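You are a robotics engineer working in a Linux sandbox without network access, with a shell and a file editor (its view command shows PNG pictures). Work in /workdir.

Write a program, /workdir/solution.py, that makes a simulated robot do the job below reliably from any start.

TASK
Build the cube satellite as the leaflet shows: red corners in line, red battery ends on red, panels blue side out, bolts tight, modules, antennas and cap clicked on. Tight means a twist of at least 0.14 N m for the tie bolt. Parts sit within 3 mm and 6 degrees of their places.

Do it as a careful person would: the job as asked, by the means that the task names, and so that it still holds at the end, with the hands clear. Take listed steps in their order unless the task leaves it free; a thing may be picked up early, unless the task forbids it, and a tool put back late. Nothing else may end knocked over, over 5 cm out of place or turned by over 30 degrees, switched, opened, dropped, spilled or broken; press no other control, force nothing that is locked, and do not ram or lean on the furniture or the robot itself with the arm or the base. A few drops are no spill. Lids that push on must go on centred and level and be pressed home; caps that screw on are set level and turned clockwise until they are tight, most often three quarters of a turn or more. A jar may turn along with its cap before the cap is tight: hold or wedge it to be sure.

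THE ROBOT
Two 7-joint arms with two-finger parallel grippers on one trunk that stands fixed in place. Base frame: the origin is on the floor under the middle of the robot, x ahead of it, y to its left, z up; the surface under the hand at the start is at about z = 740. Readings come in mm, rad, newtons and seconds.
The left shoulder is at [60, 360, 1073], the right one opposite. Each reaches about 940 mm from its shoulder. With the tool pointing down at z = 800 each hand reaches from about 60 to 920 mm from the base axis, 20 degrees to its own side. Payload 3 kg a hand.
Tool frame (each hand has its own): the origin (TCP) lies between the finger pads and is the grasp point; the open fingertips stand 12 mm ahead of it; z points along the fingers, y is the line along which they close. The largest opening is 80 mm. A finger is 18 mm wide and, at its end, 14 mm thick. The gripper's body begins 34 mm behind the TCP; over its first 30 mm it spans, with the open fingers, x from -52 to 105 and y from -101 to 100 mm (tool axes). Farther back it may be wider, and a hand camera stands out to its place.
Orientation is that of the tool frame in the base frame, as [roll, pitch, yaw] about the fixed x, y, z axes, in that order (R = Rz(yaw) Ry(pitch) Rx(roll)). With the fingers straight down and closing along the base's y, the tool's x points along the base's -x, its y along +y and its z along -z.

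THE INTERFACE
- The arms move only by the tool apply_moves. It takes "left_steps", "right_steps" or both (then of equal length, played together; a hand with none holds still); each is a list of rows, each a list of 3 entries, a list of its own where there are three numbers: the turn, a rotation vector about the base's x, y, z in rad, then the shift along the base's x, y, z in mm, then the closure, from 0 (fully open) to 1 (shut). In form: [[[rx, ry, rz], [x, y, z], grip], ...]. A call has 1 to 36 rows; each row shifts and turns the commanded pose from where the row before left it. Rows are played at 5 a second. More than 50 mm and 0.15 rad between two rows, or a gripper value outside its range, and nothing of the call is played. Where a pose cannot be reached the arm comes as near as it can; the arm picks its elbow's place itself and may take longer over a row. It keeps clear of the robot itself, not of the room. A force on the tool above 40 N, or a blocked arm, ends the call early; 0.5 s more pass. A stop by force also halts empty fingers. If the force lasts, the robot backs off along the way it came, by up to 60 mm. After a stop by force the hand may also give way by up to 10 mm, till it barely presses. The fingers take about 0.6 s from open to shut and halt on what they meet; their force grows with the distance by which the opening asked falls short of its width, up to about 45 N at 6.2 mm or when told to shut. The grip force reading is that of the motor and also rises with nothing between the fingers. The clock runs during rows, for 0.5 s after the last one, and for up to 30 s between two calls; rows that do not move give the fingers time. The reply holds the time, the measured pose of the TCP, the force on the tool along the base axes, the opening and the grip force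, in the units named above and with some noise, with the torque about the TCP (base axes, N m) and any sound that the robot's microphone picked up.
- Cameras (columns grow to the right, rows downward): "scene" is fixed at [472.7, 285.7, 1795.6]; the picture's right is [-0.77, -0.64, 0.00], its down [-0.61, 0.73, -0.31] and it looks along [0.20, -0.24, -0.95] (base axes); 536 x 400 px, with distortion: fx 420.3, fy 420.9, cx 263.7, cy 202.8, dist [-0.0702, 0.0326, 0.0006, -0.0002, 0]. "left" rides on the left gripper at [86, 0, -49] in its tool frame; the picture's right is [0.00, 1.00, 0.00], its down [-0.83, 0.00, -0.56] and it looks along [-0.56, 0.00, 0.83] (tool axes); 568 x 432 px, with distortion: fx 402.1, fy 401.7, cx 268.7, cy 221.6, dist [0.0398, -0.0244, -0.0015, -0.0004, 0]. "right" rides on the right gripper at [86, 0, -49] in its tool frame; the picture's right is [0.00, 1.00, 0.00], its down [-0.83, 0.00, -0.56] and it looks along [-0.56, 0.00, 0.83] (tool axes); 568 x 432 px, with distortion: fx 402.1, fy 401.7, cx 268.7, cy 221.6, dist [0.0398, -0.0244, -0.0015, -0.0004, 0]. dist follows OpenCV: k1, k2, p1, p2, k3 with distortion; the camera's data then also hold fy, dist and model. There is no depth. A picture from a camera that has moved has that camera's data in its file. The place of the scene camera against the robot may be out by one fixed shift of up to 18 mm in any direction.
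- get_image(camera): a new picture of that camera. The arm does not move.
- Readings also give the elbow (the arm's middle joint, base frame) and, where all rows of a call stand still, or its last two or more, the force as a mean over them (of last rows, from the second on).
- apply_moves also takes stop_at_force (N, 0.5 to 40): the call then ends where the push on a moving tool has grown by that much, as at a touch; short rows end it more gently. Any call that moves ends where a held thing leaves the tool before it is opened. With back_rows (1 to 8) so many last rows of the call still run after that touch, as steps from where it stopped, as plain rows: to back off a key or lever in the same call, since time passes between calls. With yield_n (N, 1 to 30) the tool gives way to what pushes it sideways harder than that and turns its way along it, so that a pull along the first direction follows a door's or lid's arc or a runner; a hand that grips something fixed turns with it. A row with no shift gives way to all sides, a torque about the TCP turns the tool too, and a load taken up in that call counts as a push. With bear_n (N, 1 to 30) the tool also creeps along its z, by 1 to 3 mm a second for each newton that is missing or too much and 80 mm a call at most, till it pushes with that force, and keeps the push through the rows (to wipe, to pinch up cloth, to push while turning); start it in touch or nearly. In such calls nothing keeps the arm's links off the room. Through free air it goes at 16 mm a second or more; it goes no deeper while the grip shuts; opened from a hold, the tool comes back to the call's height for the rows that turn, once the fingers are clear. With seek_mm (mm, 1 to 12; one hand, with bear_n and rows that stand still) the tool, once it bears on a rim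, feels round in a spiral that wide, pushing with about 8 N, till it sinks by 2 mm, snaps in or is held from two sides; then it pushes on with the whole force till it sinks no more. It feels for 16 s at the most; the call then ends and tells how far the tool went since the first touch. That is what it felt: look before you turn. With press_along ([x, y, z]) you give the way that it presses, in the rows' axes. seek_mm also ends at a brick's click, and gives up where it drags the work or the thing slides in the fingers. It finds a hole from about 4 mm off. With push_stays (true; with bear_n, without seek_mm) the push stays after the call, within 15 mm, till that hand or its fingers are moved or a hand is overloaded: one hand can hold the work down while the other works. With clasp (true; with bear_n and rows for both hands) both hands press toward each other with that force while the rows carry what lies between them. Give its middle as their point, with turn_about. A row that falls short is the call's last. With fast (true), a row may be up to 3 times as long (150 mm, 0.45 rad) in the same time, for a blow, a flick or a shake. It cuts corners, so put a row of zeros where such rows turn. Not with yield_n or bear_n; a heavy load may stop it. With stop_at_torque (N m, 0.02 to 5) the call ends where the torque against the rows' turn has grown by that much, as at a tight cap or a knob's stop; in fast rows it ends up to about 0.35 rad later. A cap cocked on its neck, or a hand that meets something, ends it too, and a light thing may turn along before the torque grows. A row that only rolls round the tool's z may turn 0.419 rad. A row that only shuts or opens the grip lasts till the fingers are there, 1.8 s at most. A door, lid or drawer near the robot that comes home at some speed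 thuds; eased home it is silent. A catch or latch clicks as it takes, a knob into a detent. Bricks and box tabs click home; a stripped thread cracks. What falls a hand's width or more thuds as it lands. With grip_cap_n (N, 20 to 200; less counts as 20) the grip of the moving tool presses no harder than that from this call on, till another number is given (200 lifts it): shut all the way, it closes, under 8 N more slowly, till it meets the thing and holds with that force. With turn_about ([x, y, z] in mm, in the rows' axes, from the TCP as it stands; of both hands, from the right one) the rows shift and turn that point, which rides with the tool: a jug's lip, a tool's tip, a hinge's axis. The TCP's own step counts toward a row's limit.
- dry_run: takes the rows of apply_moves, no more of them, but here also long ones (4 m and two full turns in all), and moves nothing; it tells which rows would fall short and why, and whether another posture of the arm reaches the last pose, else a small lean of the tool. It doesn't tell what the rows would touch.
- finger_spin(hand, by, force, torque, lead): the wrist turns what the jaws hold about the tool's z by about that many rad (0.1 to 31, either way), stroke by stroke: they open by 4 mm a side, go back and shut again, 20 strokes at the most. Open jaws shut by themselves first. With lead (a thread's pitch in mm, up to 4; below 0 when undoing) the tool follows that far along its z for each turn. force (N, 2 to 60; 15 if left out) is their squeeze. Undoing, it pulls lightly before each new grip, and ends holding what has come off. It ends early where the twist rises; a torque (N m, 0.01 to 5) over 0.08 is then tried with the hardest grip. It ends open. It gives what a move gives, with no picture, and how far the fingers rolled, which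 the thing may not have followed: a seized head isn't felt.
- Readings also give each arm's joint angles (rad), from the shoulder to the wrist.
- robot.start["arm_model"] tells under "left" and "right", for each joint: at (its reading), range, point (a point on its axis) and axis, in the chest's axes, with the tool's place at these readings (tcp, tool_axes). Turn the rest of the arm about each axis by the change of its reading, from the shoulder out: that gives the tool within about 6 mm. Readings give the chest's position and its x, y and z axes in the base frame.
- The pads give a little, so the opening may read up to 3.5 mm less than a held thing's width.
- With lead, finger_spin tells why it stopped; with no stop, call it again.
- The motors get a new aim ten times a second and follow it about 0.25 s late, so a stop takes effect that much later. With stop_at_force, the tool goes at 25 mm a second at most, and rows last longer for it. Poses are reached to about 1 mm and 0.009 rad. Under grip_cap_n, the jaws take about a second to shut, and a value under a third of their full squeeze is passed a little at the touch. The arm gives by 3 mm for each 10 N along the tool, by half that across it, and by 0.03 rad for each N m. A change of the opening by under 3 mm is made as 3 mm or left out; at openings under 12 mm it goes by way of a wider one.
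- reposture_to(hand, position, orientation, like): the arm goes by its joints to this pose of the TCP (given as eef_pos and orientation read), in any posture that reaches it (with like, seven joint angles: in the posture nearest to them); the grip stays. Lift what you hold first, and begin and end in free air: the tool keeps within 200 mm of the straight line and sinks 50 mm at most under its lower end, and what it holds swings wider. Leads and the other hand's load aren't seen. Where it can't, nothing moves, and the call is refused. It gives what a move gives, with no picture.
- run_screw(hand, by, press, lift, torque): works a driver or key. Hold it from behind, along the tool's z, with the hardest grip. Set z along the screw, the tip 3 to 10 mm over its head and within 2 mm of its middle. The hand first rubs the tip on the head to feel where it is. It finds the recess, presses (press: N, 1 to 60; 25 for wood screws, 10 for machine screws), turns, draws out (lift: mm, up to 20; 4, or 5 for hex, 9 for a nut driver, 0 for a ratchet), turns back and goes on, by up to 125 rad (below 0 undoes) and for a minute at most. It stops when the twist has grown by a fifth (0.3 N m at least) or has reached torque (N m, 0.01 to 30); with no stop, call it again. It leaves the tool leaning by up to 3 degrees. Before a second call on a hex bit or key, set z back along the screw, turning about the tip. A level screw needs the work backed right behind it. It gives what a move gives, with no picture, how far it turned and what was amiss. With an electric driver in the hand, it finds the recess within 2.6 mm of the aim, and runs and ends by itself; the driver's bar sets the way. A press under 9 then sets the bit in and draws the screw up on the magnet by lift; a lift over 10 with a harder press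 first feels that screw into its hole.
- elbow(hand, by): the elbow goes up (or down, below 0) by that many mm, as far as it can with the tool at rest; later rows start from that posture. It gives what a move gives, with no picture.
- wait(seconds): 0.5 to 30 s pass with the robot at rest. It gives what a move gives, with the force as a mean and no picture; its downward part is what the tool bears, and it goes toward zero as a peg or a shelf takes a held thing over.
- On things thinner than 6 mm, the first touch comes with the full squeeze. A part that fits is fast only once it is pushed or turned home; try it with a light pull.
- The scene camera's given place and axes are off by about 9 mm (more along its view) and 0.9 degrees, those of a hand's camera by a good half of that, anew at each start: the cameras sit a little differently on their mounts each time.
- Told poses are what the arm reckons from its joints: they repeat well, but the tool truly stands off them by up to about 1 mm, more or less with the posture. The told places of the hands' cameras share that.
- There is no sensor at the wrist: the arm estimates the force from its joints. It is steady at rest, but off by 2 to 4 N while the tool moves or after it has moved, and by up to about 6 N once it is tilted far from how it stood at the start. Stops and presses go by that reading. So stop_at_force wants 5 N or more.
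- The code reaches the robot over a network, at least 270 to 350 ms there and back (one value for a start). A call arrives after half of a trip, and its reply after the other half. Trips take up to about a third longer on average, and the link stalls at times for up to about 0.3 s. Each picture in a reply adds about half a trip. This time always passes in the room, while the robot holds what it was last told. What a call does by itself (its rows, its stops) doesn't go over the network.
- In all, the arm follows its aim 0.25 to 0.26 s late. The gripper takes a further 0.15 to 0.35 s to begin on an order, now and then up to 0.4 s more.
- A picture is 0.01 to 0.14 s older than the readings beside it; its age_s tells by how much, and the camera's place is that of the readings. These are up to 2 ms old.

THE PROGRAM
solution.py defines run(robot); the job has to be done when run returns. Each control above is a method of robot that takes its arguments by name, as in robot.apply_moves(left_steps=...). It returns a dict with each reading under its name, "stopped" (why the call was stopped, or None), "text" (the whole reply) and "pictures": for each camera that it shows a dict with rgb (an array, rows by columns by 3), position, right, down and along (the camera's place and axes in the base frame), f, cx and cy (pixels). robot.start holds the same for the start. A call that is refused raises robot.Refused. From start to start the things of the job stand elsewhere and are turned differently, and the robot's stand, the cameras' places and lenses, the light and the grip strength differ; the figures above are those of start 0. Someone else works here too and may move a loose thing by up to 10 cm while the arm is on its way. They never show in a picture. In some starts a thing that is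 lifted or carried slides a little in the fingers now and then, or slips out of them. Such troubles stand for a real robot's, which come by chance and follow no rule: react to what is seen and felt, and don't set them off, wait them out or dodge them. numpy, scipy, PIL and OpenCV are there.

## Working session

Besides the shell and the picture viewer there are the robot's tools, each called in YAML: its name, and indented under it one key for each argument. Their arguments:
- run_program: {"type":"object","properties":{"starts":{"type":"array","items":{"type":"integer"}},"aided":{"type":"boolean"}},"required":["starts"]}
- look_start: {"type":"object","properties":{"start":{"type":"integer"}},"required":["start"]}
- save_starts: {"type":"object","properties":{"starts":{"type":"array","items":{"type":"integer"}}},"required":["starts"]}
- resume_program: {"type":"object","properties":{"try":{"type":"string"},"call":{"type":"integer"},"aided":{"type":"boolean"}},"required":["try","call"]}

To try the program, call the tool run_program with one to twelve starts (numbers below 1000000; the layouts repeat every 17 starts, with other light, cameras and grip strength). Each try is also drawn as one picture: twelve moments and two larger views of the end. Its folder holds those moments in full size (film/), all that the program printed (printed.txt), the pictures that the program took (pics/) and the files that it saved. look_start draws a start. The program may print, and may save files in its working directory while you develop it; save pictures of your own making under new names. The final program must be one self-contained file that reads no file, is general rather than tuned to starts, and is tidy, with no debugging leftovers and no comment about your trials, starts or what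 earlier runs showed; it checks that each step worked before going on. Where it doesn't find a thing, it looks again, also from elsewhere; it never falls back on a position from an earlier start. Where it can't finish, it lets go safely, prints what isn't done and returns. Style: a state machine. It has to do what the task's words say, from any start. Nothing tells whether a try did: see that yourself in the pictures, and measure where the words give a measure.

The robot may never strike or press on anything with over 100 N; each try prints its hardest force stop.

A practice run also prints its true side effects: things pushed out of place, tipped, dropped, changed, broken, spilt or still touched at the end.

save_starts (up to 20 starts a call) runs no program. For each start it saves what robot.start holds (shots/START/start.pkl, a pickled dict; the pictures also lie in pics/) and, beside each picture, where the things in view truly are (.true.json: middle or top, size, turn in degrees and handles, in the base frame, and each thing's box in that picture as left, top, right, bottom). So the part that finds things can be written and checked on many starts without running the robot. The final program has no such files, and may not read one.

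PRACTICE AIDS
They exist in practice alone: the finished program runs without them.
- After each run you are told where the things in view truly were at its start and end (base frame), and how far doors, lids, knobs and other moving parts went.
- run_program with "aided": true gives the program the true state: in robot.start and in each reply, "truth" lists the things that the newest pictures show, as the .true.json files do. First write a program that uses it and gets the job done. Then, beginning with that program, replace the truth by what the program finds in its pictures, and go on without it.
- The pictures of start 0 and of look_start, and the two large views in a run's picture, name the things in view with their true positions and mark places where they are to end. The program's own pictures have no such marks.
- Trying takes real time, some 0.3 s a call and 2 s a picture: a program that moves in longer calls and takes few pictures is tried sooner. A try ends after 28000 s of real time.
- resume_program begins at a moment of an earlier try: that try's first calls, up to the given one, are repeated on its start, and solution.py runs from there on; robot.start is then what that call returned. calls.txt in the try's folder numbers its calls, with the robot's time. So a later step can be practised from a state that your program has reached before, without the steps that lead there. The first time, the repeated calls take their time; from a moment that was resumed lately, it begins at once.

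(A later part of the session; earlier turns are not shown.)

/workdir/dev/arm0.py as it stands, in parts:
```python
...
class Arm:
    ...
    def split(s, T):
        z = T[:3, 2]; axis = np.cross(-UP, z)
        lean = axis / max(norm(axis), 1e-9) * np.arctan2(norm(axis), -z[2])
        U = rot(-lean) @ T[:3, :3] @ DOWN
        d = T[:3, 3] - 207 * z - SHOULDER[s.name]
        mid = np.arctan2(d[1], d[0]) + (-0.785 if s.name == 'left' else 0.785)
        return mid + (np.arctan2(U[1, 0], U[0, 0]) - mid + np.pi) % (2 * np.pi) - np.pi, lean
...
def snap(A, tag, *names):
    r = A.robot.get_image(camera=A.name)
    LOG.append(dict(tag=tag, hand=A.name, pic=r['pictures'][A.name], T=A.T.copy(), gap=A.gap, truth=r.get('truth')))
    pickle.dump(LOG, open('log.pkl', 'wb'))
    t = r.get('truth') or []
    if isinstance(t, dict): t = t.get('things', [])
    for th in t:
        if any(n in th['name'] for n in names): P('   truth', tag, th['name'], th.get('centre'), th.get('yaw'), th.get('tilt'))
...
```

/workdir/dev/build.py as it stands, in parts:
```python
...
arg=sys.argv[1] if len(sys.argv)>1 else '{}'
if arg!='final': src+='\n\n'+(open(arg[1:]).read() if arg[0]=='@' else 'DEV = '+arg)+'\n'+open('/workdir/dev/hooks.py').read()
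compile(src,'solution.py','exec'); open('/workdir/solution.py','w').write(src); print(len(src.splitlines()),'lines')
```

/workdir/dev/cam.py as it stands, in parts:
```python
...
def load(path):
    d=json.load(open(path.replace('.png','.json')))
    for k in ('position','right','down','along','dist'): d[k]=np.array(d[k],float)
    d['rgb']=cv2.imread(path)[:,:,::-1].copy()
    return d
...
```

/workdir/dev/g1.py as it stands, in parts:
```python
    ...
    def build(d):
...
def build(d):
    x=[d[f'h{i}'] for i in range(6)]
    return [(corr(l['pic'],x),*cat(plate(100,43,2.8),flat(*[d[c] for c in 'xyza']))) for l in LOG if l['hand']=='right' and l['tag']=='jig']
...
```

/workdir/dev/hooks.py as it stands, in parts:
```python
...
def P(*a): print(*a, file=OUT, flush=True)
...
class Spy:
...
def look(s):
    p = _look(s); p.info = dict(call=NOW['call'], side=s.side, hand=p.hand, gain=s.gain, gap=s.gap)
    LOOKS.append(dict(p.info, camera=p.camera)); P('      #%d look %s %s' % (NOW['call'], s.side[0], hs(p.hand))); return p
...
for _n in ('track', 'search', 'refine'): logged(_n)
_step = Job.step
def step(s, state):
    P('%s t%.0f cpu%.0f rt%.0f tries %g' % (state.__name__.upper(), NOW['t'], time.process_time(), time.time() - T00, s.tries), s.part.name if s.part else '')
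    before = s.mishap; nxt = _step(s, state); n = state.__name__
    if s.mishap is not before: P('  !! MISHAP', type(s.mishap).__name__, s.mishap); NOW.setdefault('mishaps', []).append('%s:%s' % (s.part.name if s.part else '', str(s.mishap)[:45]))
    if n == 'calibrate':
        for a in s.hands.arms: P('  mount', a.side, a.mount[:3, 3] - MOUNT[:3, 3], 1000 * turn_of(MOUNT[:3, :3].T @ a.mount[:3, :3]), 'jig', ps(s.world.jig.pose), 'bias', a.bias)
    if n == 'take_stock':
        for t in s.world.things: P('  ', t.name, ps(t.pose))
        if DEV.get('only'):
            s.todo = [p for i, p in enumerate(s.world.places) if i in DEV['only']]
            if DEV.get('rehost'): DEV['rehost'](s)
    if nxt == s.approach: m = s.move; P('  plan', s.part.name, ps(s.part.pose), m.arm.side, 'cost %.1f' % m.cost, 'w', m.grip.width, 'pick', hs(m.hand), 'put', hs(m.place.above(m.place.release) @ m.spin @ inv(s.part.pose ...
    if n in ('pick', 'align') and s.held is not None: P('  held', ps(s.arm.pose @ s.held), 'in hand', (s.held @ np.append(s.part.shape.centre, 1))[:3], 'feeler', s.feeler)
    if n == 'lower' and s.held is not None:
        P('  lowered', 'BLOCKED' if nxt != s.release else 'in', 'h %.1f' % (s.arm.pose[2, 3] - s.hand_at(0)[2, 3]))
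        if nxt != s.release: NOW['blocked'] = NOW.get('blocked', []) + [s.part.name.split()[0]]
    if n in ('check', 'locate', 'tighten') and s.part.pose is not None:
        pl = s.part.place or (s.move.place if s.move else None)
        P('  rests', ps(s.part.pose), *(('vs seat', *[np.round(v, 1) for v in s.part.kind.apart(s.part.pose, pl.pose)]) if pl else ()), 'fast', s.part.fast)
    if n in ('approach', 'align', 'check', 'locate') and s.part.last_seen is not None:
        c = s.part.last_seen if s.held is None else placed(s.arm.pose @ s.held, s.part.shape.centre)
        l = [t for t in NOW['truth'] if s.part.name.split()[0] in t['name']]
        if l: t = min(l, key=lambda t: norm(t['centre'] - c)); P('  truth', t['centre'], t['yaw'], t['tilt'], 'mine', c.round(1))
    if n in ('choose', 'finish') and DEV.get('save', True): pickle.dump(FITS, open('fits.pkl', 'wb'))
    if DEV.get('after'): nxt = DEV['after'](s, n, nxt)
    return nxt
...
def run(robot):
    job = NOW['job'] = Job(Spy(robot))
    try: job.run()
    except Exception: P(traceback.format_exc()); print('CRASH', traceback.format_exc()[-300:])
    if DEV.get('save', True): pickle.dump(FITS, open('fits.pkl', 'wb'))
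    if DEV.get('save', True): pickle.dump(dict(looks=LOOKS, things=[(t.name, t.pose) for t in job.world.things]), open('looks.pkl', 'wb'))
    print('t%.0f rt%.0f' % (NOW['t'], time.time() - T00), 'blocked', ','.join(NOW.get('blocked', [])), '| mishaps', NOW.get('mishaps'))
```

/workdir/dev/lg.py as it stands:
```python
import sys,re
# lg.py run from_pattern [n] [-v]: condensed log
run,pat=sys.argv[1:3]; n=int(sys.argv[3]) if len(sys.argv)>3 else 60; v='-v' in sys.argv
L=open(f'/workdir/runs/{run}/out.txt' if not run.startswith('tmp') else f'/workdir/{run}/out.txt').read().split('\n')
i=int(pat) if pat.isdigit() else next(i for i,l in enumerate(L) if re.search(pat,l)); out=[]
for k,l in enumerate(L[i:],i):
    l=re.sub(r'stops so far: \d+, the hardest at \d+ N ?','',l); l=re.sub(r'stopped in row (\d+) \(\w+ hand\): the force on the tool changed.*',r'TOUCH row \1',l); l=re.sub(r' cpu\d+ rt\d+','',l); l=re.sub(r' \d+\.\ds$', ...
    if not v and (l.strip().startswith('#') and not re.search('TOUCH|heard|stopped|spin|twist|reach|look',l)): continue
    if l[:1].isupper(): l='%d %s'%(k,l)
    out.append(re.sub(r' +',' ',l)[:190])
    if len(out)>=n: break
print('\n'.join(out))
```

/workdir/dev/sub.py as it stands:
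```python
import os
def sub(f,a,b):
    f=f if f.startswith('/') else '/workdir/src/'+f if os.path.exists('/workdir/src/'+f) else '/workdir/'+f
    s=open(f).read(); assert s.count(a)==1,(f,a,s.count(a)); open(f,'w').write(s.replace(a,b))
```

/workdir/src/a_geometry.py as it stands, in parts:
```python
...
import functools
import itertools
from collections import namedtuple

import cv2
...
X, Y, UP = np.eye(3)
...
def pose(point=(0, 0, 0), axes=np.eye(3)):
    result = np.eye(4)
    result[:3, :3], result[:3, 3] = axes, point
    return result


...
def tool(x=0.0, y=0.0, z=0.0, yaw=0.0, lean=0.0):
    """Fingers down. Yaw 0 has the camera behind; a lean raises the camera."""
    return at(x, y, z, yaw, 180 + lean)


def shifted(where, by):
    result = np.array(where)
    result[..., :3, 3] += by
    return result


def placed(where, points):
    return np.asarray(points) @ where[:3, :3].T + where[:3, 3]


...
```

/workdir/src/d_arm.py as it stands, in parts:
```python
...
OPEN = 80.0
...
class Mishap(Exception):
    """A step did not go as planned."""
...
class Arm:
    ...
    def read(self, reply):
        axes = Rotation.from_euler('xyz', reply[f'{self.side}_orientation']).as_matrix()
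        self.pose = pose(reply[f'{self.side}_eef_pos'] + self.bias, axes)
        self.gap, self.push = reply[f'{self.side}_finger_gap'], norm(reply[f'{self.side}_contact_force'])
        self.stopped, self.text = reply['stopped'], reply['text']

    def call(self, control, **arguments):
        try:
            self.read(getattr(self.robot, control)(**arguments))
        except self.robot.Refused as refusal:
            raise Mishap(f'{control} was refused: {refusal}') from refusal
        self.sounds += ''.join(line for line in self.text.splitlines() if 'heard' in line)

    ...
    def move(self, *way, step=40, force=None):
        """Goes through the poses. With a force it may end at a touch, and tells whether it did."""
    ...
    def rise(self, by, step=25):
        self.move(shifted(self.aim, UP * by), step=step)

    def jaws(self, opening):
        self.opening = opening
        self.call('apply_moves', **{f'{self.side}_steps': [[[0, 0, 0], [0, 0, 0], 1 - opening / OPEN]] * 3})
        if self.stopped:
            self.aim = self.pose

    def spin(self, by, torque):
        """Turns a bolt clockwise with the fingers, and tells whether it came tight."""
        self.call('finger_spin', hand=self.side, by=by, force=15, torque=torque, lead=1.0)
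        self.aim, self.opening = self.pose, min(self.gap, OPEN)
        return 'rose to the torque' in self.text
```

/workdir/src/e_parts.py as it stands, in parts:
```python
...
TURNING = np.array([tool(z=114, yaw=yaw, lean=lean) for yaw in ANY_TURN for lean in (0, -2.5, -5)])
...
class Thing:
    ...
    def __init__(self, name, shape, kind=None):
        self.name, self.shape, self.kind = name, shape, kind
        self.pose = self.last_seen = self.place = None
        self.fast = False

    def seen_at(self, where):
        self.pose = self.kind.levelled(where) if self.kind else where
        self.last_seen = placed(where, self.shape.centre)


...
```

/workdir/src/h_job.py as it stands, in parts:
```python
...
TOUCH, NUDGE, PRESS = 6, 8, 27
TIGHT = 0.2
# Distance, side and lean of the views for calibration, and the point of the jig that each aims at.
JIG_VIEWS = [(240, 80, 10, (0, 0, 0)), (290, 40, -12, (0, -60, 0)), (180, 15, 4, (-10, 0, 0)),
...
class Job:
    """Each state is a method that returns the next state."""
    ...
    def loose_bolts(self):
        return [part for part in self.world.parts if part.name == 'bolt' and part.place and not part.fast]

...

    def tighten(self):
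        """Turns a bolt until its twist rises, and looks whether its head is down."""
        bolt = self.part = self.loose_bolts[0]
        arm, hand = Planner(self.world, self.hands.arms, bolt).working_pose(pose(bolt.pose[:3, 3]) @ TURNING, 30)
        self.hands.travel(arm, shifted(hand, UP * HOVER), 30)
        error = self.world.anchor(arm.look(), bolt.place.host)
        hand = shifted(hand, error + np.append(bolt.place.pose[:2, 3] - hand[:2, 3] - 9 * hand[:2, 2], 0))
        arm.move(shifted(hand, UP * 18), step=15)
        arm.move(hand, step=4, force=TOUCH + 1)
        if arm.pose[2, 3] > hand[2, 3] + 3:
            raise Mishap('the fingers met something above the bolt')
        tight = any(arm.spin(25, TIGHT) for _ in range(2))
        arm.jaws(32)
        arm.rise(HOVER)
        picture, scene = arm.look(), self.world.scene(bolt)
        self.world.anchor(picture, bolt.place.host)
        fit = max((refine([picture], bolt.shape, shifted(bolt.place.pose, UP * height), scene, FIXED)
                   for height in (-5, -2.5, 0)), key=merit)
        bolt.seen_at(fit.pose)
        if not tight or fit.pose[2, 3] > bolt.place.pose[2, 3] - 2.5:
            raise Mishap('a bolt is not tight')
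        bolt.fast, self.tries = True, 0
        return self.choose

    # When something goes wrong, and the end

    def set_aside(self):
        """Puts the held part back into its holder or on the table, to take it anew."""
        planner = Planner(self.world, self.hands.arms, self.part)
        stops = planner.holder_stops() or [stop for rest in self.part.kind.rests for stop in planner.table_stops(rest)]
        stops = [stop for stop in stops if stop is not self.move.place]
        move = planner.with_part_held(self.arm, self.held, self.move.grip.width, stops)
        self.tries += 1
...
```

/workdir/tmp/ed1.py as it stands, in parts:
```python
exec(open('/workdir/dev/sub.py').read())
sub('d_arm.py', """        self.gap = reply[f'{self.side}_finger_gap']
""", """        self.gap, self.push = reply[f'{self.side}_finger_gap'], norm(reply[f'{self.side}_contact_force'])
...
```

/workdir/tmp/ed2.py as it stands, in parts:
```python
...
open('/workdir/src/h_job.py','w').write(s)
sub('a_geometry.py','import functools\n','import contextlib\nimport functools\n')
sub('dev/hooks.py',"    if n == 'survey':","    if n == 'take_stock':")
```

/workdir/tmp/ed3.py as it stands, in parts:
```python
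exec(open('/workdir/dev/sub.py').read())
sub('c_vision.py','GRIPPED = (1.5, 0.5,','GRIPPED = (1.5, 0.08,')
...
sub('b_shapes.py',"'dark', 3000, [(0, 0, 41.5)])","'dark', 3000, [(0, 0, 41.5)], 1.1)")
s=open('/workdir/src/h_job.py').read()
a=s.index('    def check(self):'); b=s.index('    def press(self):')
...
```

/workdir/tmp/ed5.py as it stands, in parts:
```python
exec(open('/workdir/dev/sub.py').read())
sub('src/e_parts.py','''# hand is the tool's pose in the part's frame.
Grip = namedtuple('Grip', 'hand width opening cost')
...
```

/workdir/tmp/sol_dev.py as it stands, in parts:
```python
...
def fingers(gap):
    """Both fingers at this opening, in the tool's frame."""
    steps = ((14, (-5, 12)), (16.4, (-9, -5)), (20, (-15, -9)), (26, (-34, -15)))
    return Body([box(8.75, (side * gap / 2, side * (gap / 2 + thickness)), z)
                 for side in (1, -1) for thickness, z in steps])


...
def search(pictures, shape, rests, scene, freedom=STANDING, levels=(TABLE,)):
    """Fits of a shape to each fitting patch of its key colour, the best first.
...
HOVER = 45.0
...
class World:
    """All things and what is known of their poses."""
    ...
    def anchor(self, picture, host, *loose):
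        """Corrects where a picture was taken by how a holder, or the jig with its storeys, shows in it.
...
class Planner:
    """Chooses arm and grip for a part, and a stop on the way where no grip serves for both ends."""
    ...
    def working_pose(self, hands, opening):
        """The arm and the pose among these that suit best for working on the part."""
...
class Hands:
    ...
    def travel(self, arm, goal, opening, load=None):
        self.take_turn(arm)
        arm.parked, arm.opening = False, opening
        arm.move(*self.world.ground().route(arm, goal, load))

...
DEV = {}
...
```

```bash
cd /workdir; python3 - <<'E'
exec(open('/workdir/dev/sub.py').read())
s=open('src/h_job.py').read()
a=s.index('    def tighten(self):'); b=s.index('    # When something goes wrong')
s=s[:a]+'''    def tighten(self):
        """Turns a bolt down its thread until its twist rises."""
        bolt = self.part = self.loose_bolts[0]
        arm, hand = Planner(self.world, self.hands.arms, bolt).working_pose(pose(bolt.pose[:3, 3]) @ TURNING, 30)
        self.hands.travel(arm, shifted(hand, UP * HOVER), 30)
        error = self.world.anchor(arm.look(), bolt.place.host)
        hand = shifted(hand, error - UP * min(bolt.turned / 2 / np.pi * PITCH, THREAD))
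        arm.move(shifted(hand, UP * 18), step=15)
        arm.move(hand, step=4, force=TOUCH + 1)
        if arm.pose[2, 3] > hand[2, 3] + 3:
            raise Mishap('the fingers met something above the bolt')
        for _ in range(4):
            angle, tight = arm.spin(25, TIGHT, PITCH)
            bolt.turned += angle
            if tight:
                break
        arm.jaws(32)
        arm.rise(HOVER)
        if not tight or bolt.turned / 2 / np.pi * PITCH < THREAD / 2:
            raise Mishap('a bolt does not run down its thread')
        bolt.seen_at(shifted(bolt.place.pose, -UP * THREAD))
        bolt.fast, self.tries = True, 0
        return self.choose

'''+s[b:]
s=s.replace("TIGHT = 0.2\n","TIGHT, PITCH, THREAD = 0.2, 0.8, 5.0\n")
open('src/h_job.py','w').write(s)
sub('d_arm.py','''    def spin(self, by, torque):
        """Turns a bolt clockwise with the fingers, and tells whether it came tight."""
        self.call('finger_spin', hand=self.side, by=by, force=15, torque=torque, lead=1.0)
        self.aim, self.opening = self.pose, min(self.gap, OPEN)
        return 'rose to the torque' in self.text
''','''    def spin(self, by, torque, pitch):
        """Turns a bolt clockwise with the fingers. Tells how far, and whether it came tight."""
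        self.call('finger_spin', hand=self.side, by=by, force=15, torque=torque, lead=pitch)
        self.aim, self.opening = self.pose, min(self.gap, OPEN)
        rolled = re.search(r'rolled: (-?[\\d.]+)', self.text)
        return float(rolled[1]) if rolled else 0.0, 'rose to the torque' in self.text
''')
sub('a_geometry.py','import itertools\n','import itertools\nimport re\n')
sub('e_parts.py','        self.fast = False\n','        self.fast, self.turned = False, 0.0\n')
h=open('dev/hooks.py').read()
h=h.replace("""    if n in ('choose', 'finish') and DEV.get('save', True): pickle.dump(FITS, open('fits.pkl', 'wb'))
""","""    if n in ('choose', 'finish') and DEV.get('save', True): pickle.dump(FITS, open('fits.pkl', 'wb')); pickle.dump(SNAPS, open('snaps.pkl', 'wb'))
    if nxt == s.choose and s.held is None: SNAPS[NOW['call']] = snapshot(s); P('  snap', NOW['call'])
""")
h=h.replace("_step = Job.step\n","""SNAPS = {}; AK = 'mount bias gain parked aim opening shoulder home'.split()
def snapshot(s):
    w = s.world
    return pickle.loads(pickle.dumps(dict(call=NOW['call'], things=[(t.pose, t.last_seen, w.places.index(t.place) if t.place else None, t.fast, t.turned) for t in w.things], todo=[w.places.index(p) for p in s.todo],
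                arms=[{k: getattr(a, k) for k in AK} for a in s.hands.arms], arm=s.hands.arms.index(s.hands.arm))))
def restore(s, d):
    w = s.world; w.calibrated = w.surveyed = True; NOW['call'] = d['call']; s.todo = [w.places[i] for i in d['todo']]; s.hands.arm = s.hands.arms[d['arm']]
    for t, (t.pose, t.last_seen, i, t.fast, t.turned) in ((t, v) for t, v in zip(w.things, d['things'])): t.place = None if i is None else w.places[i]
    for a, v in zip(s.hands.arms, d['arms']): a.__dict__.update(v); a.read(a.robot.start); a.aim = a.pose
    if DEV.get('only'): s.todo = [w.places[i] for i in DEV['only']]
    if DEV.get('rehost'): DEV['rehost'](s)
    s.find_jig = s.choose
_step = Job.step
""")
h=h.replace("""    job = NOW['job'] = Job(Spy(robot))
""","""    spy = Spy(robot)
    if 'snap' in DEV:
        spy.start = dict(robot.wait(seconds=0.5), pictures={h: dict(rgb=np.ones((2, 2, 3))) for h in ('left', 'right')}, arm_model={h: dict(point=[[0, 0, 0]]) for h in ('left', 'right')}); spy.start['chest position'] = [0, 0, 0]
    job = NOW['job'] = Job(spy)
    if 'snap' in DEV: restore(job, pickle.loads(DEV['snap'])); NOW['call'] += 1
""")
open('dev/hooks.py','w').write(h)
open('dev/snap.py','w').write('''"""snap.py RUN call ['extra DEV items']: build for resume"""
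import sys,pickle,os
S=pickle.load(open(f'/workdir/runs/{sys.argv[1]}/snaps.pkl','rb')); c=int(sys.argv[2])
if c not in S: print(sorted(S)); sys.exit()
open('/workdir/tmp/dev.txt','w').write('import pickle\\nDEV = dict(snap=%r, %s)\\n'%(pickle.dumps(S[c]),sys.argv[3] if len(sys.argv)>3 else ''))
os.system('python3 /workdir/dev/build.py @/workdir/tmp/dev.txt')
''')
E
cat > dev/mk27.py <<'E'
exec(open('/workdir/dev/r.py').read())
import re
run='027_start6'; call=455
L=pickle.load(open(f'/workdir/runs/{run}/looks.pkl','rb')); w=World()
st=pickle.load(open('/workdir/shots/6/start.pkl','rb'))
things=[]
for t,(n,T) in zip(w.things,L['things']): t.pose=T
for t in w.things:
    i=None
    if t.kind:
        for k,p in enumerate(w.places[:16]):
            if p.kind is t.kind and norm(p.pose[:3,3]-t.pose[:3,3])<7: i=k; t.pose=p.pose
    print(t.name,i,t.pose[:3,3].round(1)); things.append((t.pose,placed(t.pose,t.shape.centre),i,False,0.))
arms=[]
for side,bias in (('left',[0,0,.11]),('right',[.1,-.47,-.01])):
    l=[x for x in L['looks'] if x['side']==side][-1]; sh=np.add(st['chest position'],st['arm_model'][side]['point'][0]); sg=1 if side=='left' else -1
    arms.append(dict(mount=inv(l['hand'])@l['camera'],bias=np.array(bias),gain=l['gain'],parked=False,aim=None,opening=30.,shoulder=sh,home=tool(*(sh+(340,160*sg,-70)))))
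arms[0]['parked']=True; arms[0]['opening']=80.
pickle.dump({call:dict(call=call,things=things,todo=[16,17,18],arms=arms,arm=1)},open(f'/workdir/runs/{run}/snaps.pkl','wb'))
E
python3 dev/mk27.py; sed -n 1165,1176p runs/027_start6/out.txt | cut -c1-200
```

```text
jig None [770.   99.7 762. ]
cradle None [630.2 -69.4 740. ]
bolt block None [ 729.3 -116.6  740. ]
antenna stand None [ 730.1 -265.3  740. ]
panel rack None [ 844.2 -170.3  740. ]
yellow deck 0 [770.   99.7 762. ]
green deck 3 [770.   99.7 790. ]
blue deck 5 [770.   99.7 818. ]
top plate 11 [770.   99.7 846. ]
orange module 4 [744.   99.7 793.5]
purple module 6 [744.   99.7 821.5]
cell 1 [799.5  99.7 774. ]
cell 2 [740.5  99.7 774. ]
panel 8 [816.4  99.7 762. ]
panel 7 [770.1 146.1 762. ]
panel 9 [770.   53.3 762. ]
panel 10 [723.6  99.7 762. ]
bolt 12 [813.1 142.7 757. ]
bolt 13 [813.   56.7 757. ]
bolt 14 [727.   56.7 757. ]
bolt 15 [727.1 142.7 757. ]
cap None [ 621.7 -268.7  740.1]
antenna None [ 730.2 -285.3  744. ]
antenna None [ 730.  -245.3  744. ]
    [953] track bolt (727.0 143.1 760.6 y-150.1 t0.1) e0.75 c0.80 n138 d[-0.   0.2  0.6] 0.2s
      #454 l n21 (721.8 141.5 923.9 y-83 l12) gap 79.9 gf 0 F [0, 0, 0]
      #455 look l (721.8 141.5 923.9 y-83 l12)
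    [954] track None (769.9 100.2 762.4 y-0.1 t0.1) e0.76 c0.70 n542 d[-0.1  0.5  0.4] 0.3s
    [995] track bolt (727.1 143.1 760.8 y-150.1 t0.1) e0.74 c0.83 n185 d[-0.   0.3  0.5] 0.3s
  rests (727.1 143.1 760.8 y-150.1 t0.1) vs seat [0.  0.2 3.8] 0.1 fast False
  truth [727.0, 143.0, 817.0] 120.0 0 mine [727.1 142.9 816.6]
CHOOSE t928 cpu84 rt1883 tries 0.5 bolt
ACCEPT t928 cpu84 rt1883 tries 0.5 bolt
CHOOSE t928 cpu84 rt1883 tries 0 bolt
TIGHTEN t928 cpu84 rt1883 tries 0 bolt
      #456 l n14 (812.7 142.8 916.9 y-0 l-0) gap 29.9 gf 0 F [0, 0, 2]
```

```bash
cd /workdir; python3 - <<'E'
exec(open('/workdir/dev/sub.py').read())
sub('h_job.py','''        error = self.world.anchor(arm.look(), bolt.place.host)
        hand = shifted(hand, error - UP * min(bolt.turned / 2 / np.pi * PITCH, THREAD))
''','''        hand = shifted(hand, self.world.anchor(arm.look(), bolt.place.host))
''')
sub('h_job.py','''        bolt.seen_at(shifted(bolt.place.pose, -UP * THREAD))
''','')
E
sed -i "s/arms\[0\]\['parked'\]=True; arms\[0\]\['opening'\]=80./arms[1]['parked']=True; arms[0]['opening']=arms[1]['opening']=80./; s/arm=1)/arm=0)/" dev/mk27.py; python3 dev/mk27.py >/dev/null; python3 dev/snap.py 027_start6 455
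```

```text
1869 lines
```

resume_program:
  try: "027_start6"
  call: 455
  aided: true

```text
start 6: the program ran to its end; ended at 1792 s after 107 calls; force stops 0; side effects: none; picture: runs/029_start6/film.png
truly, at the start (base frame, mm): yellow battery deck middle [648.0, 261.0, 757.0], turned -115.0 degrees; green computer deck middle [645.0, 460.0, 757.0], turned -102.0 degrees; blue radio deck middle [804.0, 275.0, 757.0], turned -105.0 degrees; top plate middle [802.0, 457.0, 751.0], turned -112.0 degrees; battery cell middle [609.0, -70.0, 755.0], turned -90.0 degrees; battery cell middle [651.0, -70.0, 755.0], turned -90.0 degrees; solar panel middle [820.0, -124.0, 785.0], turned -90.0 degrees; solar panel middle [820.0, -216.0, 785.0], turned -90.0 degrees; solar panel middle [868.0, -124.0, 785.0], turned -90.0 degrees; solar panel middle [870.0, -216.0, 785.0], turned -90.0 degrees; orange plug in module middle [618.0, -161.0, 750.0], turned -110.0 degrees; purple plug in module middle [668.0, -262.0, 750.0], turned -78.0 degrees; tie bolt middle [730.0, -50.0, 800.0], turned -90.0 degrees; tie bolt middle [730.0, -94.0, 800.0], turned -90.0 degrees; tie bolt middle [730.0, -138.0, 800.0], turned -90.0 degrees; tie bolt middle [730.0, -182.0, 800.0], turned -90.0 degrees
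truly, at the end (base frame, mm): yellow battery deck middle [770.0, 100.0, 779.0], turned -90.0 degrees; green computer deck middle [770.0, 100.0, 807.0], turned -90.0 degrees; blue radio deck middle [770.0, 100.0, 835.0], turned -90.0 degrees; top plate middle [770.0, 99.0, 857.0], turned -90.0 degrees; solar panel middle [770.0, 53.0, 803.0], turned 0.0 degrees; solar panel middle [724.0, 100.0, 803.0], turned -90.0 degrees; tie bolt middle [813.0, 143.0, 812.0], turned 43.0 degrees; tie bolt middle [813.0, 57.0, 812.0], turned -101.0 degrees; tie bolt middle [727.0, 57.0, 812.0], turned 36.0 degrees; tie bolt middle [727.0, 143.0, 812.0], turned 85.0 degrees; whip antenna middle [733.0, 100.0, 890.0], turned 119.0 degrees; whip antenna middle [807.0, 99.0, 890.0], turned 134.0 degrees; lens cap middle [770.0, 99.0, 864.0], turned 126.0 degrees
The satellite is built.
t1792 rt3096 blocked  | mishaps None
```

```bash
cd /workdir; python3 dev/lg.py 029_start6 0 200 | grep -v "^ #.* look" | cut -c1-170; ls runs/029_start6/pics | head -3; ls runs/029_start6/pics | wc -l; head -3 runs/029_start6/calls.txt
```

```text
0 CHOOSE t0 tries 0 
1 TIGHTEN t0 tries 0 
 [0] track None (770.0 99.8 762.4 y-0.0 t0.1) e0.89 c0.88 n161 d[-0. 0.1 0.4]
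 #463 l n0 (813.3 142.5 864.4 y-172 l0) gap 30.9 gf 0 F [-1, 1, 1] fingers rolled: 2.566 strokes: 4 stopped: the twist at the wrist rose to the torque asked for
 rests (813.1 142.7 757.0 y-0.0 t0.0) vs seat [0. 0. 0.] 0.0 fast True
 snap 465
14 CHOOSE t1104 tries 0 bolt
15 TIGHTEN t1104 tries 0 bolt
 [1] track None (770.1 99.3 762.1 y-0.1 t0.0) e0.88 c0.81 n102 d[ 0. -0.4 0.1]
 #472 l n0 (812.7 56.8 871.9 y-45 l-5) gap 30.9 gf 0 F [0, 0, 0] fingers rolled: 3.211 strokes: 5 stopped: the twist at the wrist rose to the torque asked for
 rests (813.0 56.7 757.0 y-0.0 t0.0) vs seat [0. 0. 0.] 0.0 fast True
 snap 474
28 CHOOSE t1285 tries 0 bolt
29 TIGHTEN t1285 tries 0 bolt
 [2] track None (769.7 98.6 762.2 y-0.2 t0.1) e0.70 c0.70 n536 d[-0.3 -1.1 0.2]
 #481 l n0 (726.7 56.8 865.7 y-159 l1) gap 31.3 gf 0 F [0, 0, 0] fingers rolled: 2.478 strokes: 3 stopped: the twist at the wrist rose to the torque asked for
 rests (727.0 56.7 757.0 y-0.0 t0.0) vs seat [0. 0. 0.] 0.0 fast True
 snap 483
42 CHOOSE t1447 tries 0 bolt
43 TIGHTEN t1447 tries 0 bolt
 [3] track None (770.0 99.9 762.2 y0.0 t0.1) e0.76 c0.78 n465 d[-0.1 0.2 0.2]
 #490 l n0 (726.7 142.7 868.9 y-175 l1) gap 30.6 gf 0 F [0, 1, 0] fingers rolled: 2.548 strokes: 4 stopped: the twist at the wrist rose to the torque asked for
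 rests (727.1 142.7 757.0 y-0.0 t0.0) vs seat [0. 0. 0.] 0.0 fast True
 snap 492
56 CHOOSE t1619 tries 0 bolt
 plan cap (621.7 -268.7 740.1 y141.3 t0.0) right cost 1.5 w 29 pick (624.8 -268.4 756.5 y6 l20) put (767.4 98.2 870.5 y-150 l20) to (770.0 99.7 854.0 y-0.0 t0.0) FINAL
58 APPROACH t1619 tries 0 cap
 [4] track cap (621.5 -268.6 740.1 y144.4 t0.0) e0.67 c0.99 n70 d[-0.2 0.1 0. ]
63 PICK t1630 tries 0 cap
 held (621.2 -269.0 747.3 y141.5 t0.2) in hand [-0.3 -0. 9.49] feeler 0
69 CARRY t1637 tries 0 cap
71 ALIGN t1645 tries 0 cap
 [5] track cap (769.5 98.2 877.3 y-15.2 t0.5) e0.91 c1.00 n33 d[-0.5 -0.3 0. ]
 [6] track cap (770.2 98.6 879.0 y-15.2 t0.3) e1.00 c1.00 n32 d[0.2 0.1 1.8]
 [7] track cap (770.0 98.5 878.5 y-15.2 t0.4) e1.00 c1.00 n33 d[-0. 0. 7.2]
 [8] track None (770.2 99.6 762.6 y-0.1 t0.1) e0.89 c0.83 n272 d[ 0.2 -0.1 0.6]
 held (769.5 98.2 877.3 y-15.2 t0.5) in hand [-0.84 -0. 9.28] feeler 0
78 LOWER t1645 tries 0 cap
 #505 r n6 f7 (768.6 98.3 873.5 y-150 l20) gap 28.9 gf 36 F [1, 0, 3] TOUCH row 6
 #506 r n9 f27 (768.0 98.3 872.6 y-150 l20) gap 28.9 gf 35 F [-5, -4, 18] heard: snap
 lowered in h 1.0
84 RELEASE t1655 tries 0 cap
88 CHECK t1660 tries 0 cap
 [9] track None (770.2 99.5 762.4 y-0.2 t0.1) e0.93 c0.82 n289 d[ 0.2 -0.2 0.4]
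 [17] track cap (771.3 100.5 859.1 y-15.0 t0.3) e0.96 c1.00 n70 d[0. 0. 0.2]
 [18] track None (769.7 99.4 762.7 y-0.2 t0.1) e0.91 c0.57 n549 d[-0.3 -0.3 0.7]
 [26] track cap (769.9 99.2 856.3 y-15.0 t1.4) e0.75 c0.95 n156 d[-0.3 -0.5 1.5]
 rests (769.9 99.2 856.3 y-15.0 t1.4) vs seat [-0.3 -0.6 2.3] 1.4 fast True
 snap 512
98 CHOOSE t1668 tries 0.5 cap
99 ACCEPT t1668 tries 0.5 cap
 snap 512
101 CHOOSE t1668 tries 0 cap
 plan antenna (730.2 -285.3 744.0 y-179.7 t0.0) right cost 2.3 w 4 pick (731.9 -285.8 795.7 y-15 l30) put (805.5 98.8 903.8 y-150 l30) to (807.0 99.7 852.0 y-0.0 t0.0) FI
103 APPROACH t1668 tries 0 antenna
 [27] track antenna (729.9 -285.1 744.0 y-179.7 t0.6) e0.82 c0.86 n135 d[-0.3 0.2 0. ]
107 PICK t1674 tries 0 antenna
 held (729.8 -284.4 751.9 y-179.6 t1.0) in hand [-5.19 -0. 12.46] feeler 0
113 CARRY t1681 tries 0 antenna
116 ALIGN t1691 tries 0 antenna
 [28] track antenna (804.6 100.5 868.9 y44.9 t0.1) e0.70 c0.60 n10 d[-0.7 -0.4 -0. ]
 [29] track antenna (806.4 101.6 866.2 y44.9 t0.5) e0.42 c0.32 n24 d[ 1.2 0.7 -2.6]
 [30] track antenna (805.5 101.1 861.8 y44.9 t0.2) e0.59 c0.31 n27 d[ 0.2 0.3 -1. ]
 [31] track None (770.0 100.0 762.1 y-0.1 t0.1) e0.95 c0.81 n302 d[0. 0.3 0.1]
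 held (805.2 100.9 868.9 y44.9 t0.1) in hand [-5.19 -0. 12.46] feeler 0
123 LOWER t1691 tries 0 antenna
 #525 r n5 f7 (805.8 98.8 903.2 y-150 l30) gap 3.7 gf 35 F [1, 1, 1] TOUCH row 5
 lowered in h -0.9
129 RELEASE t1700 tries 0 antenna
133 CHECK t1705 tries 0 antenna
 [32] track None (770.0 100.0 762.1 y-0.1 t0.1) e0.95 c0.84 n293 d[-0. 0.3 0.1]
 [38] track antenna (807.5 99.7 854.8 y45.0 t0.2) e0.72 c0.79 n135 d[ 0.2 -0. 0.3]
 rests (807.3 99.7 854.5 y45.0 t0.0) vs seat [0.3 0. 2.5] 0.0 fast False
 snap 530
139 CHOOSE t1705 tries 0.5 antenna
140 PRESS t1705 tries 0.5 antenna
 #534 l n14 f27 (814.2 100.3 940.4 y0 l-9) gap 0.0 gf 27 F [-4, 3, 24] heard: snap
147 CHECK t1728 tries 0.5 antenna
 [39] track None (769.9 99.9 762.1 y-0.1 t0.0) e0.92 c0.10 n62 d[-0.1 0.2 0.1]
 [45] track antenna (806.6 99.4 852.0 y45.0 t0.3) e0.80 c0.80 n136 d[-0. 0.1 0. ]
 rests (806.6 99.3 852.0 y45.0 t0.0) vs seat [-0.4 -0.4 -0. ] 0.0 fast True
 snap 537
153 CHOOSE t1728 tries 1 antenna
154 ACCEPT t1728 tries 1 antenna
 snap 537
156 CHOOSE t1728 tries 0 antenna
 plan antenna (730.0 -245.3 744.0 y-179.7 t0.0) right cost 0.9 w 4 pick (730.7 -245.4 794.6 y0 l12) put (732.4 99.4 902.6 y-150 l12) to (733.0 99.7 852.0 y-0.0 t0.0) FINA
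158 APPROACH t1728 tries 0 antenna
 [46] track antenna (728.5 -246.0 744.0 y-179.7 t2.2) e0.80 c0.91 n134 d[-1.5 -0.6 0. ]
 truth [730.0, -245.0, 783.0] -90.0 0 mine [ 729.9 -245.8 782.2]
164 PICK t1739 tries 0 antenna
 held (728.2 -246.1 752.2 y-179.5 t2.2) in hand [-1.87 -0. 12.18] feeler 0
170 CARRY t1747 tries 0 antenna
172 ALIGN t1754 tries 0 antenna
 [47] track antenna (730.9 99.9 868.8 y29.7 t0.5) e0.73 c0.82 n51 d[-0.5 -0.1 0. ]
 [48] track antenna (732.1 100.5 871.4 y29.7 t0.6) e0.81 c0.82 n48 d[0.7 0.6 2.6]
 [49] track antenna (731.4 100.2 865.8 y29.7 t0.5) e0.51 c0.79 n63 d[-0. 0.2 2.9]
 [50] track None (769.8 99.2 761.2 y-0.1 t0.0) e0.93 c0.91 n183 d[-0.2 -0.5 -0.8]
 held (730.9 99.9 868.8 y29.7 t0.5) in hand [-2.25 -0.05 12.09] feeler 0
 truth [732.0, 101.0, 909.0] 119.0 2 mine [731.2 99.7 907.1]
180 LOWER t1754 tries 0 antenna
 lowered in h -0.5
186 RELEASE t1763 tries 0 antenna
190 CHECK t1769 tries 0 antenna
 [51] track None (769.4 99.3 761.3 y-0.1 t0.0) e0.91 c0.91 n178 d[-0.6 -0.4 -0.7]
 [57] track antenna (733.5 100.2 852.4 y30.0 t0.2) e0.78 c0.89 n134 d[0.2 0.1 0.4]
 rests (733.3 100.1 852.0 y30.0 t0.0) vs seat [0.3 0.3 0. ] 0.0 fast False
 truth [733.0, 100.0, 891.0] 119.0 0 mine [733.3 100.1 890.3]
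 snap 555
197 CHOOSE t1769 tries 0.5 antenna
198 PRESS t1769 tries 0.5 antenna
 #558 r n13 f27 (739.0 99.9 939.4 y0 l-14) gap 0.0 gf 27 F [-2, -2, 23] heard: snap
204 CHECK t1785 tries 0.5 antenna
 [58] track None (769.1 99.1 761.6 y-0.1 t0.0) e0.87 c0.68 n238 d[-0.9 -0.6 -0.4]
 [64] track antenna (732.4 99.5 851.6 y30.0 t0.6) e0.81 c0.92 n135 d[-0.1 -0.1 -0.4]
 rests (732.5 99.6 852.0 y30.0 t0.0) vs seat [-0.5 -0.1 -0. ] 0.0 fast True
 snap 561
210 CHOOSE t1785 tries 1 antenna
211 ACCEPT t1785 tries 1 antenna
 snap 561
213 CHOOSE t1785 tries 0 antenna
214 FINISH t1785 tries 0 antenna

508_left.json
508_left.png
511_left.json
34
1 0.9 s get_image
2 5.9 s apply_moves
3 9.1 s apply_moves
```

View /workdir/runs/029_start6/film.png

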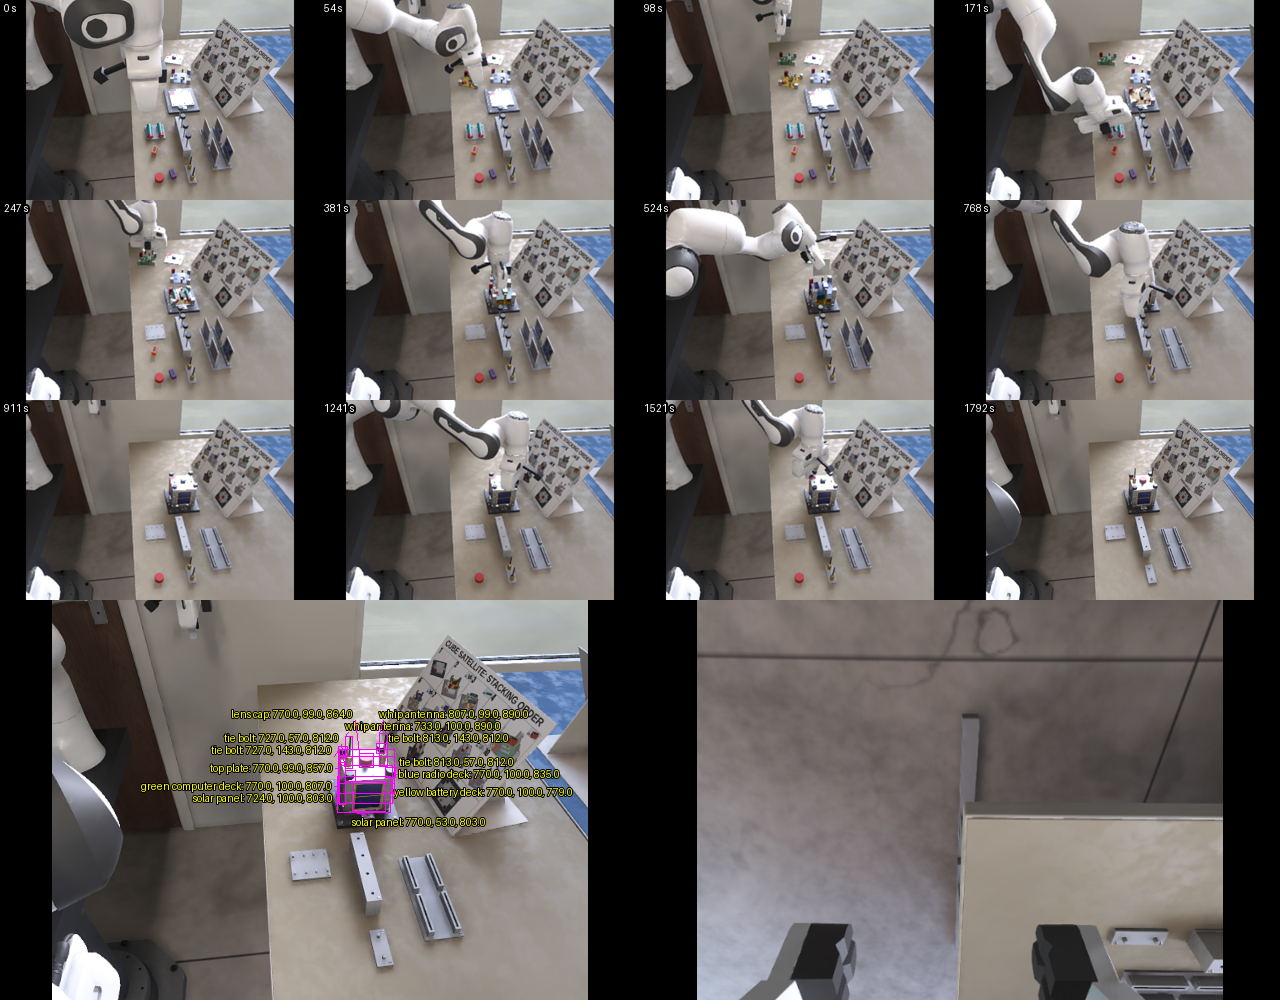

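```bash
cd /workdir; python3 dev/lo.py "orange|purple" 027_start3 027_start5 027_start6 027_start7 | cut -c1-200; sed -n 123,128p runs/029_start6/out.txt | cut -c1-150; sed -n 180,186p runs/029_start6/out.txt | cut -c1-150
```

```text
== 027_start3
347 orange #136 l y0 l-10 err[0.7 0.1 0.4] inh[-1.71 0. 9.26] f0 T-M(-2.2 -0.4 0.6) tilt 0 > 742.4 99.7 817.2 F[1 -1 3] X
360 orange #140 l y-0 l-10 err[0.8 0.5 0.1] inh[-0.55 -0. 9.1 ] f1 T-M(-1.0 -0.7 0.1) tilt 0 > 743.0 100.6 814.7 F[1 0 0] IN 1.6
451 purple #176 l y-0 l0 err[0.6 0. 0.3] inh[-1.72 -0. 9.42] f0 T-M(-2.7 -0.7 0.1) tilt 0 > 744.0 99.9 846.2 F[0 0 -1]! X
464 purple #180 l y-0 l0 err[ 0.4 -0. 0. ] inh[-1.9 -0. 9.42] f1 T-M(-2.3 0.3 1.0) tilt 0 > 743.2 100.0 846.5 F[0 2 4] X
477 purple #184 l y-0 l0 err[0.3 0.1 0.1] inh[0.08 0. 9.47] f2 T-M(-0.8 0.1 0.8) tilt 0 > 745.4 99.7 843.5 F[0 1 -1] IN 1.9
== 027_start5
375 orange #149 r y-0 l-20 err[ 0.2 -0.3 0.5] inh[-1.81 0. 9.29] f0 T-M(-3.7 -0.1 -0.6) tilt 0 > 740.4 100.0 817.8 F[-2 -1 5] X
388 orange #153 r y0 l-20 err[ 0.3 -0.4 0.2] inh[ 1.71 -0.03 7.06] f1 T-M(0.3 -0.6 -1.4) tilt 0 > 743.6 100.0 816.0 F[-3 -2 3] X
401 orange #157 r y0 l-21 err[ 0.3 -0.3 0.1] inh[ 1.94 -0.04 6.94] f2 T-M(0.4 -0.3 -1.2) tilt 1 > 745.1 99.6 817.8 F[-1 0 0]! X
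414 orange #161 r y-0 l-21 err[ 0.2 -0.3 0.3] inh[ 1.91 -0.04 6.95] f3 T-M(1.0 -0.2 -1.4) tilt 1 > 743.2 99.1 813.9 F[-1 0 1] IN 2.4
506 purple #198 l y0 l-0 err[0.6 0. 0.8] inh[0.68 0.01 6.75] f0 T-M(-1.6 -0.8 -1.8) tilt 1 > 745.8 99.6 843.8 F[2 -1 -1]! X
519 purple #202 l y0 l0 err[ 0.1 -0.1 1.1] inh[0.66 0.02 6.74] f1 T-M(-1.3 -0.6 -1.9) tilt 1 > 745.5 99.8 842.0 F[2 0 -1] IN 2.1
== 027_start6
351 orange #138 l y-0 l-0 err[ 0.3 -0.2 0.4] inh[0.01 0. 9.07] f0 T-M(-1.2 -0.1 0.5) tilt 0 > 745.3 99.0 817.4 F[1 1 0]! X
364 orange #142 l y-0 l-0 err[ 0.2 -0.2 0.1] inh[-0.05 0. 9.07] f1 T-M(-2.1 0.0 0.3) tilt 0 > 744.8 99.0 817.6 F[-1 1 1]! X
377 orange #146 l y-0 l-1 err[ 0.5 -0.1 0.2] inh[-0.03 0.01 9.08] f2 T-M(-2.1 0.0 0.4) tilt 1 > 745.9 98.8 817.1 F[0 2 4] X
390 orange #150 l y-0 l-0 err[ 0.2 -0.2 0.1] inh[ 1.23 -0.02 8.26] f3 T-M(-0.4 0.1 -0.4) tilt 0 > 745.5 99.8 816.8 F[0 1 0]! X
403 orange #154 l y-0 l-0 err[0.3 0.2 0.3] inh[ 1.03 -0.01 8.27] f4 T-M(-0.7 0.1 -1.2) tilt 1 > 745.4 99.9 817.0 F[2 1 4] X
416 orange #158 l y-0 l-0 err[-0.1 0. 0.2] inh[ 1.05 -0.01 8.27] f5 T-M(-0.9 -0.3 -0.4) tilt 0 > 745.2 99.3 817.1 F[0 2 0]! X
429 orange #162 l y-0 l-0 err[0.1 0.1 0.3] inh[ 1.22 -0.02 8.25] f6 T-M(0.0 -0.5 -0.5) tilt 0 > 747.6 99.7 818.3 F[0 1 1]! X
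442 orange #166 l y-0 l-1 err[0.1 0. 0.2] inh[ 1.01 -0.01 8.27] f7 T-M(-0.7 0.1 -0.6) tilt 1 > 744.5 99.7 817.4 F[0 2 0]! X
455 orange #170 l y-0 l-0 err[ 0.1 -0.1 0.4] inh[ 1.07 -0.01 8.26] f8 T-M(-0.5 -0.4 -0.7) tilt 0 > 745.2 100.7 817.9 F[0 1 1]! X
468 orange #174 l y-0 l-1 err[0.1 0.2 0.1] inh[ 1.08 -0.01 8.26] f9 T-M(0.0 -0.1 -0.7) tilt 1 > 745.3 98.9 817.2 F[1 1 0]! X
484 orange #179 l y-0 l-0 inh[ 0.71 -0.02 8.29] f0 T-M(-0.7 0.1 0.0) tilt 1 > 780.1 374.8 759.3 F[0 1 1]! IN 0.7
519 orange #194 l y-0 l-0 err[ 0.2 -0.1 0.2] inh[-0.63 -0.01 9.19] f0 T-M(-1.1 0.2 -0.9) tilt 1 > 744.0 99.8 815.7 F[0 2 1] IN 2.3
611 purple #231 r y-0 l-10 err[ 0.2 -0.1 0.4] inh[-0.64 -0.02 7.14] f0 T-M(-1.5 0.2 -0.5) tilt 0 > 743.3 99.9 844.3 F[0 0 1]! X
624 purple #235 r y-0 l-10 err[ 0.3 -0.2 0.5] inh[-0.66 -0.02 7.13] f1 T-M(-1.8 0.3 -1.5) tilt 0 > 742.3 99.9 845.2 F[1 0 1]! X
637 purple #239 r y-0 l-10 err[ 0.1 -0.1 0.6] inh[-0.65 -0.02 7.13] f2 T-M(-1.0 0.1 -0.7) tilt 0 > 743.1 99.4 844.4 F[0 0 0]! X
650 purple #243 r y-0 l-10 err[-0. -0.4 0.7] inh[-0.67 -0.02 7.13] f3 T-M(-0.9 -0.3 -1.6) tilt 0 > 742.1 99.4 844.8 F[0 0 1]! X
663 purple #247 r y-0 l-10 err[ 0.1 -0.1 0.8] inh[-0.67 -0.02 7.13] f4 T-M(-1.0 -0.3 -1.5) tilt 0 > 742.5 100.1 844.3 F[0 0 2]! X
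676 purple #251 r y-0 l-10 err[-0. -0.3 0.7] inh[-0.65 -0.02 7.12] f5 T-M(-1.4 0.0 -1.5) tilt 0 > 742.5 99.0 843.9 F[0 -1 4] X
689 purple #255 r y-0 l-10 err[ 0.2 -0.4 0.6] inh[-0.68 -0.02 7.13] f6 T-M(-1.6 0.2 -1.6) tilt 0 > 743.8 99.4 841.5 F[0 0 1] IN 1.9
== 027_start7
377 orange #146 l y-0 l-10 err[1.2 0.3 0.7] inh[-1.26 0. 9.24] f0 T-M(-3.5 -0.7 0.3) tilt 0 > 742.1 100.6 818.1 F[0 0 2]! X
390 orange #150 l y-0 l-10 err[1.1 0.4 0.9] inh[-1.84 0.01 9.32] f1 T-M(-3.5 -0.5 0.1) tilt 0 > 741.4 100.0 818.1 F[1 1 5] X
403 orange #154 l y-0 l-10 err[0.9 0.2 0.9] inh[-1.34 -0. 9.25] f2 T-M(-3.5 -0.6 -0.2) tilt 0 > 742.3 100.1 818.1 F[0 4 4]! X
416 orange #158 l y-0 l-10 err[1. 0. 0.8] inh[-1.62 0. 9.3 ] f3 T-M(-3.4 0.5 0.6) tilt 1 > 740.7 100.0 818.0 F[-1 1 4] X
429 orange #162 l y-0 l-10 err[1.4 0.5 0.7] inh[-1.33 0. 9.25] f4 T-M(-3.7 -0.2 0.3) tilt 0 > 742.7 100.8 818.1 F[1 0 5] X
442 orange #166 l y0 l-10 err[0.9 0.4 0.7] inh[-1.37 -0. 9.26] f5 T-M(-3.6 0.2 0.1) tilt 0 > 741.3 100.0 818.1 F[-1 1 6] X
455 orange #170 l y-0 l-10 err[1.1 0.3 1. ] inh[-1.36 0. 9.26] f6 T-M(-3.3 -0.1 0.1) tilt 0 > 743.0 100.4 818.2 F[-1 2 3]! X
468 orange #174 l y-0 l-10 err[0.9 0.2 0.8] inh[-1.64 0. 9.3 ] f7 T-M(-4.0 -0.3 0.0) tilt 0 > 740.3 100.0 818.2 F[-1 1 3]! X
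481 orange #178 l y-0 l-10 err[1. 0.2 0.7] inh[-1.28 -0.01 9.24] f8 T-M(-3.0 0.1 0.9) tilt 0 > 741.7 101.9 818.1 F[0 3 7] X
494 orange #182 l y-0 l-10 err[1.1 0.3 0.9] inh[-1.32 -0. 9.25] f9 T-M(-3.5 0.0 0.2) tilt 0 > 741.6 98.8 818.1 F[2 2 6] X
510 orange #187 l y-0 l-10 inh[-1.56 0. 9.29] f0 T-M(-3.8 0.3 0.5) tilt 0 > 617.3 -150.0 759.2 F[-1 0 6] IN -0.7
545 orange #202 l y0 l-0 err[0.8 0.2 0.5] inh[-0.27 0. 9.22] f0 T-M(-0.9 -0.2 -1.2) tilt 1 > 744.5 100.2 815.5 F[-1 2 3] IN 1.7
701 purple #268 l y-0 l10 err[ 1.2 -0.3 -0.2] inh[-0.16 -0.01 8.87] f0 T-M(-1.1 0.3 0.2) tilt 1 > 746.0 99.6 845.5 F[1 1 4]! X
714 purple #272 l y0 l10 err[ 0.4 -0.8 0.4] inh[-0.18 -0.01 8.86] f1 T-M(-0.4 0.6 -0.4) tilt 1 > 745.6 99.6 843.4 F[2 2 3] IN 2.1
  held (805.2 100.9 868.9 y44.9 t0.1) in hand [-5.19 -0.   12.46] feeler 0
LOWER t1691 cpu7 rt2928 tries 0 antenna
      #523 r n3 (805.0 99.5 914.9 y-150 l30) gap 3.7 gf 35 F [1, 1, 0]
      #524 r n8 f6 (805.2 98.9 908.2 y-150 l30) gap 3.7 gf 35 F [2, 0, 5]
      #525 r n5 f7 (805.8 98.8 903.2 y-150 l30) gap 3.7 gf 35 F [1, 1, 1] stopped in row 5 (right hand): the force on the tool changed by as much as w
      #526 r n8 f27 (806.1 98.7 902.9 y-150 l30) gap 3.7 gf 35 F [-2, -1, 13]
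  truth [732.0, 101.0, 909.0] 119.0 2 mine [731.2  99.7 907.1]
LOWER t1754 cpu8 rt3030 tries 0 antenna
      #548 r n3 (731.6 98.8 912.9 y-150 l12) gap 3.4 gf 34 F [0, 0, 0]
      #549 r n8 f6 (732.5 98.6 902.9 y-150 l12) gap 3.4 gf 35 F [0, 0, 0]
      #550 r n3 f7 (732.7 99.1 901.6 y-150 l12) gap 3.4 gf 35 F [0, 0, 4]
      #551 r n7 f27 (732.8 99.7 901.3 y-150 l12) gap 3.4 gf 35 F [-3, -2, 15]
  lowered in h -0.5
```

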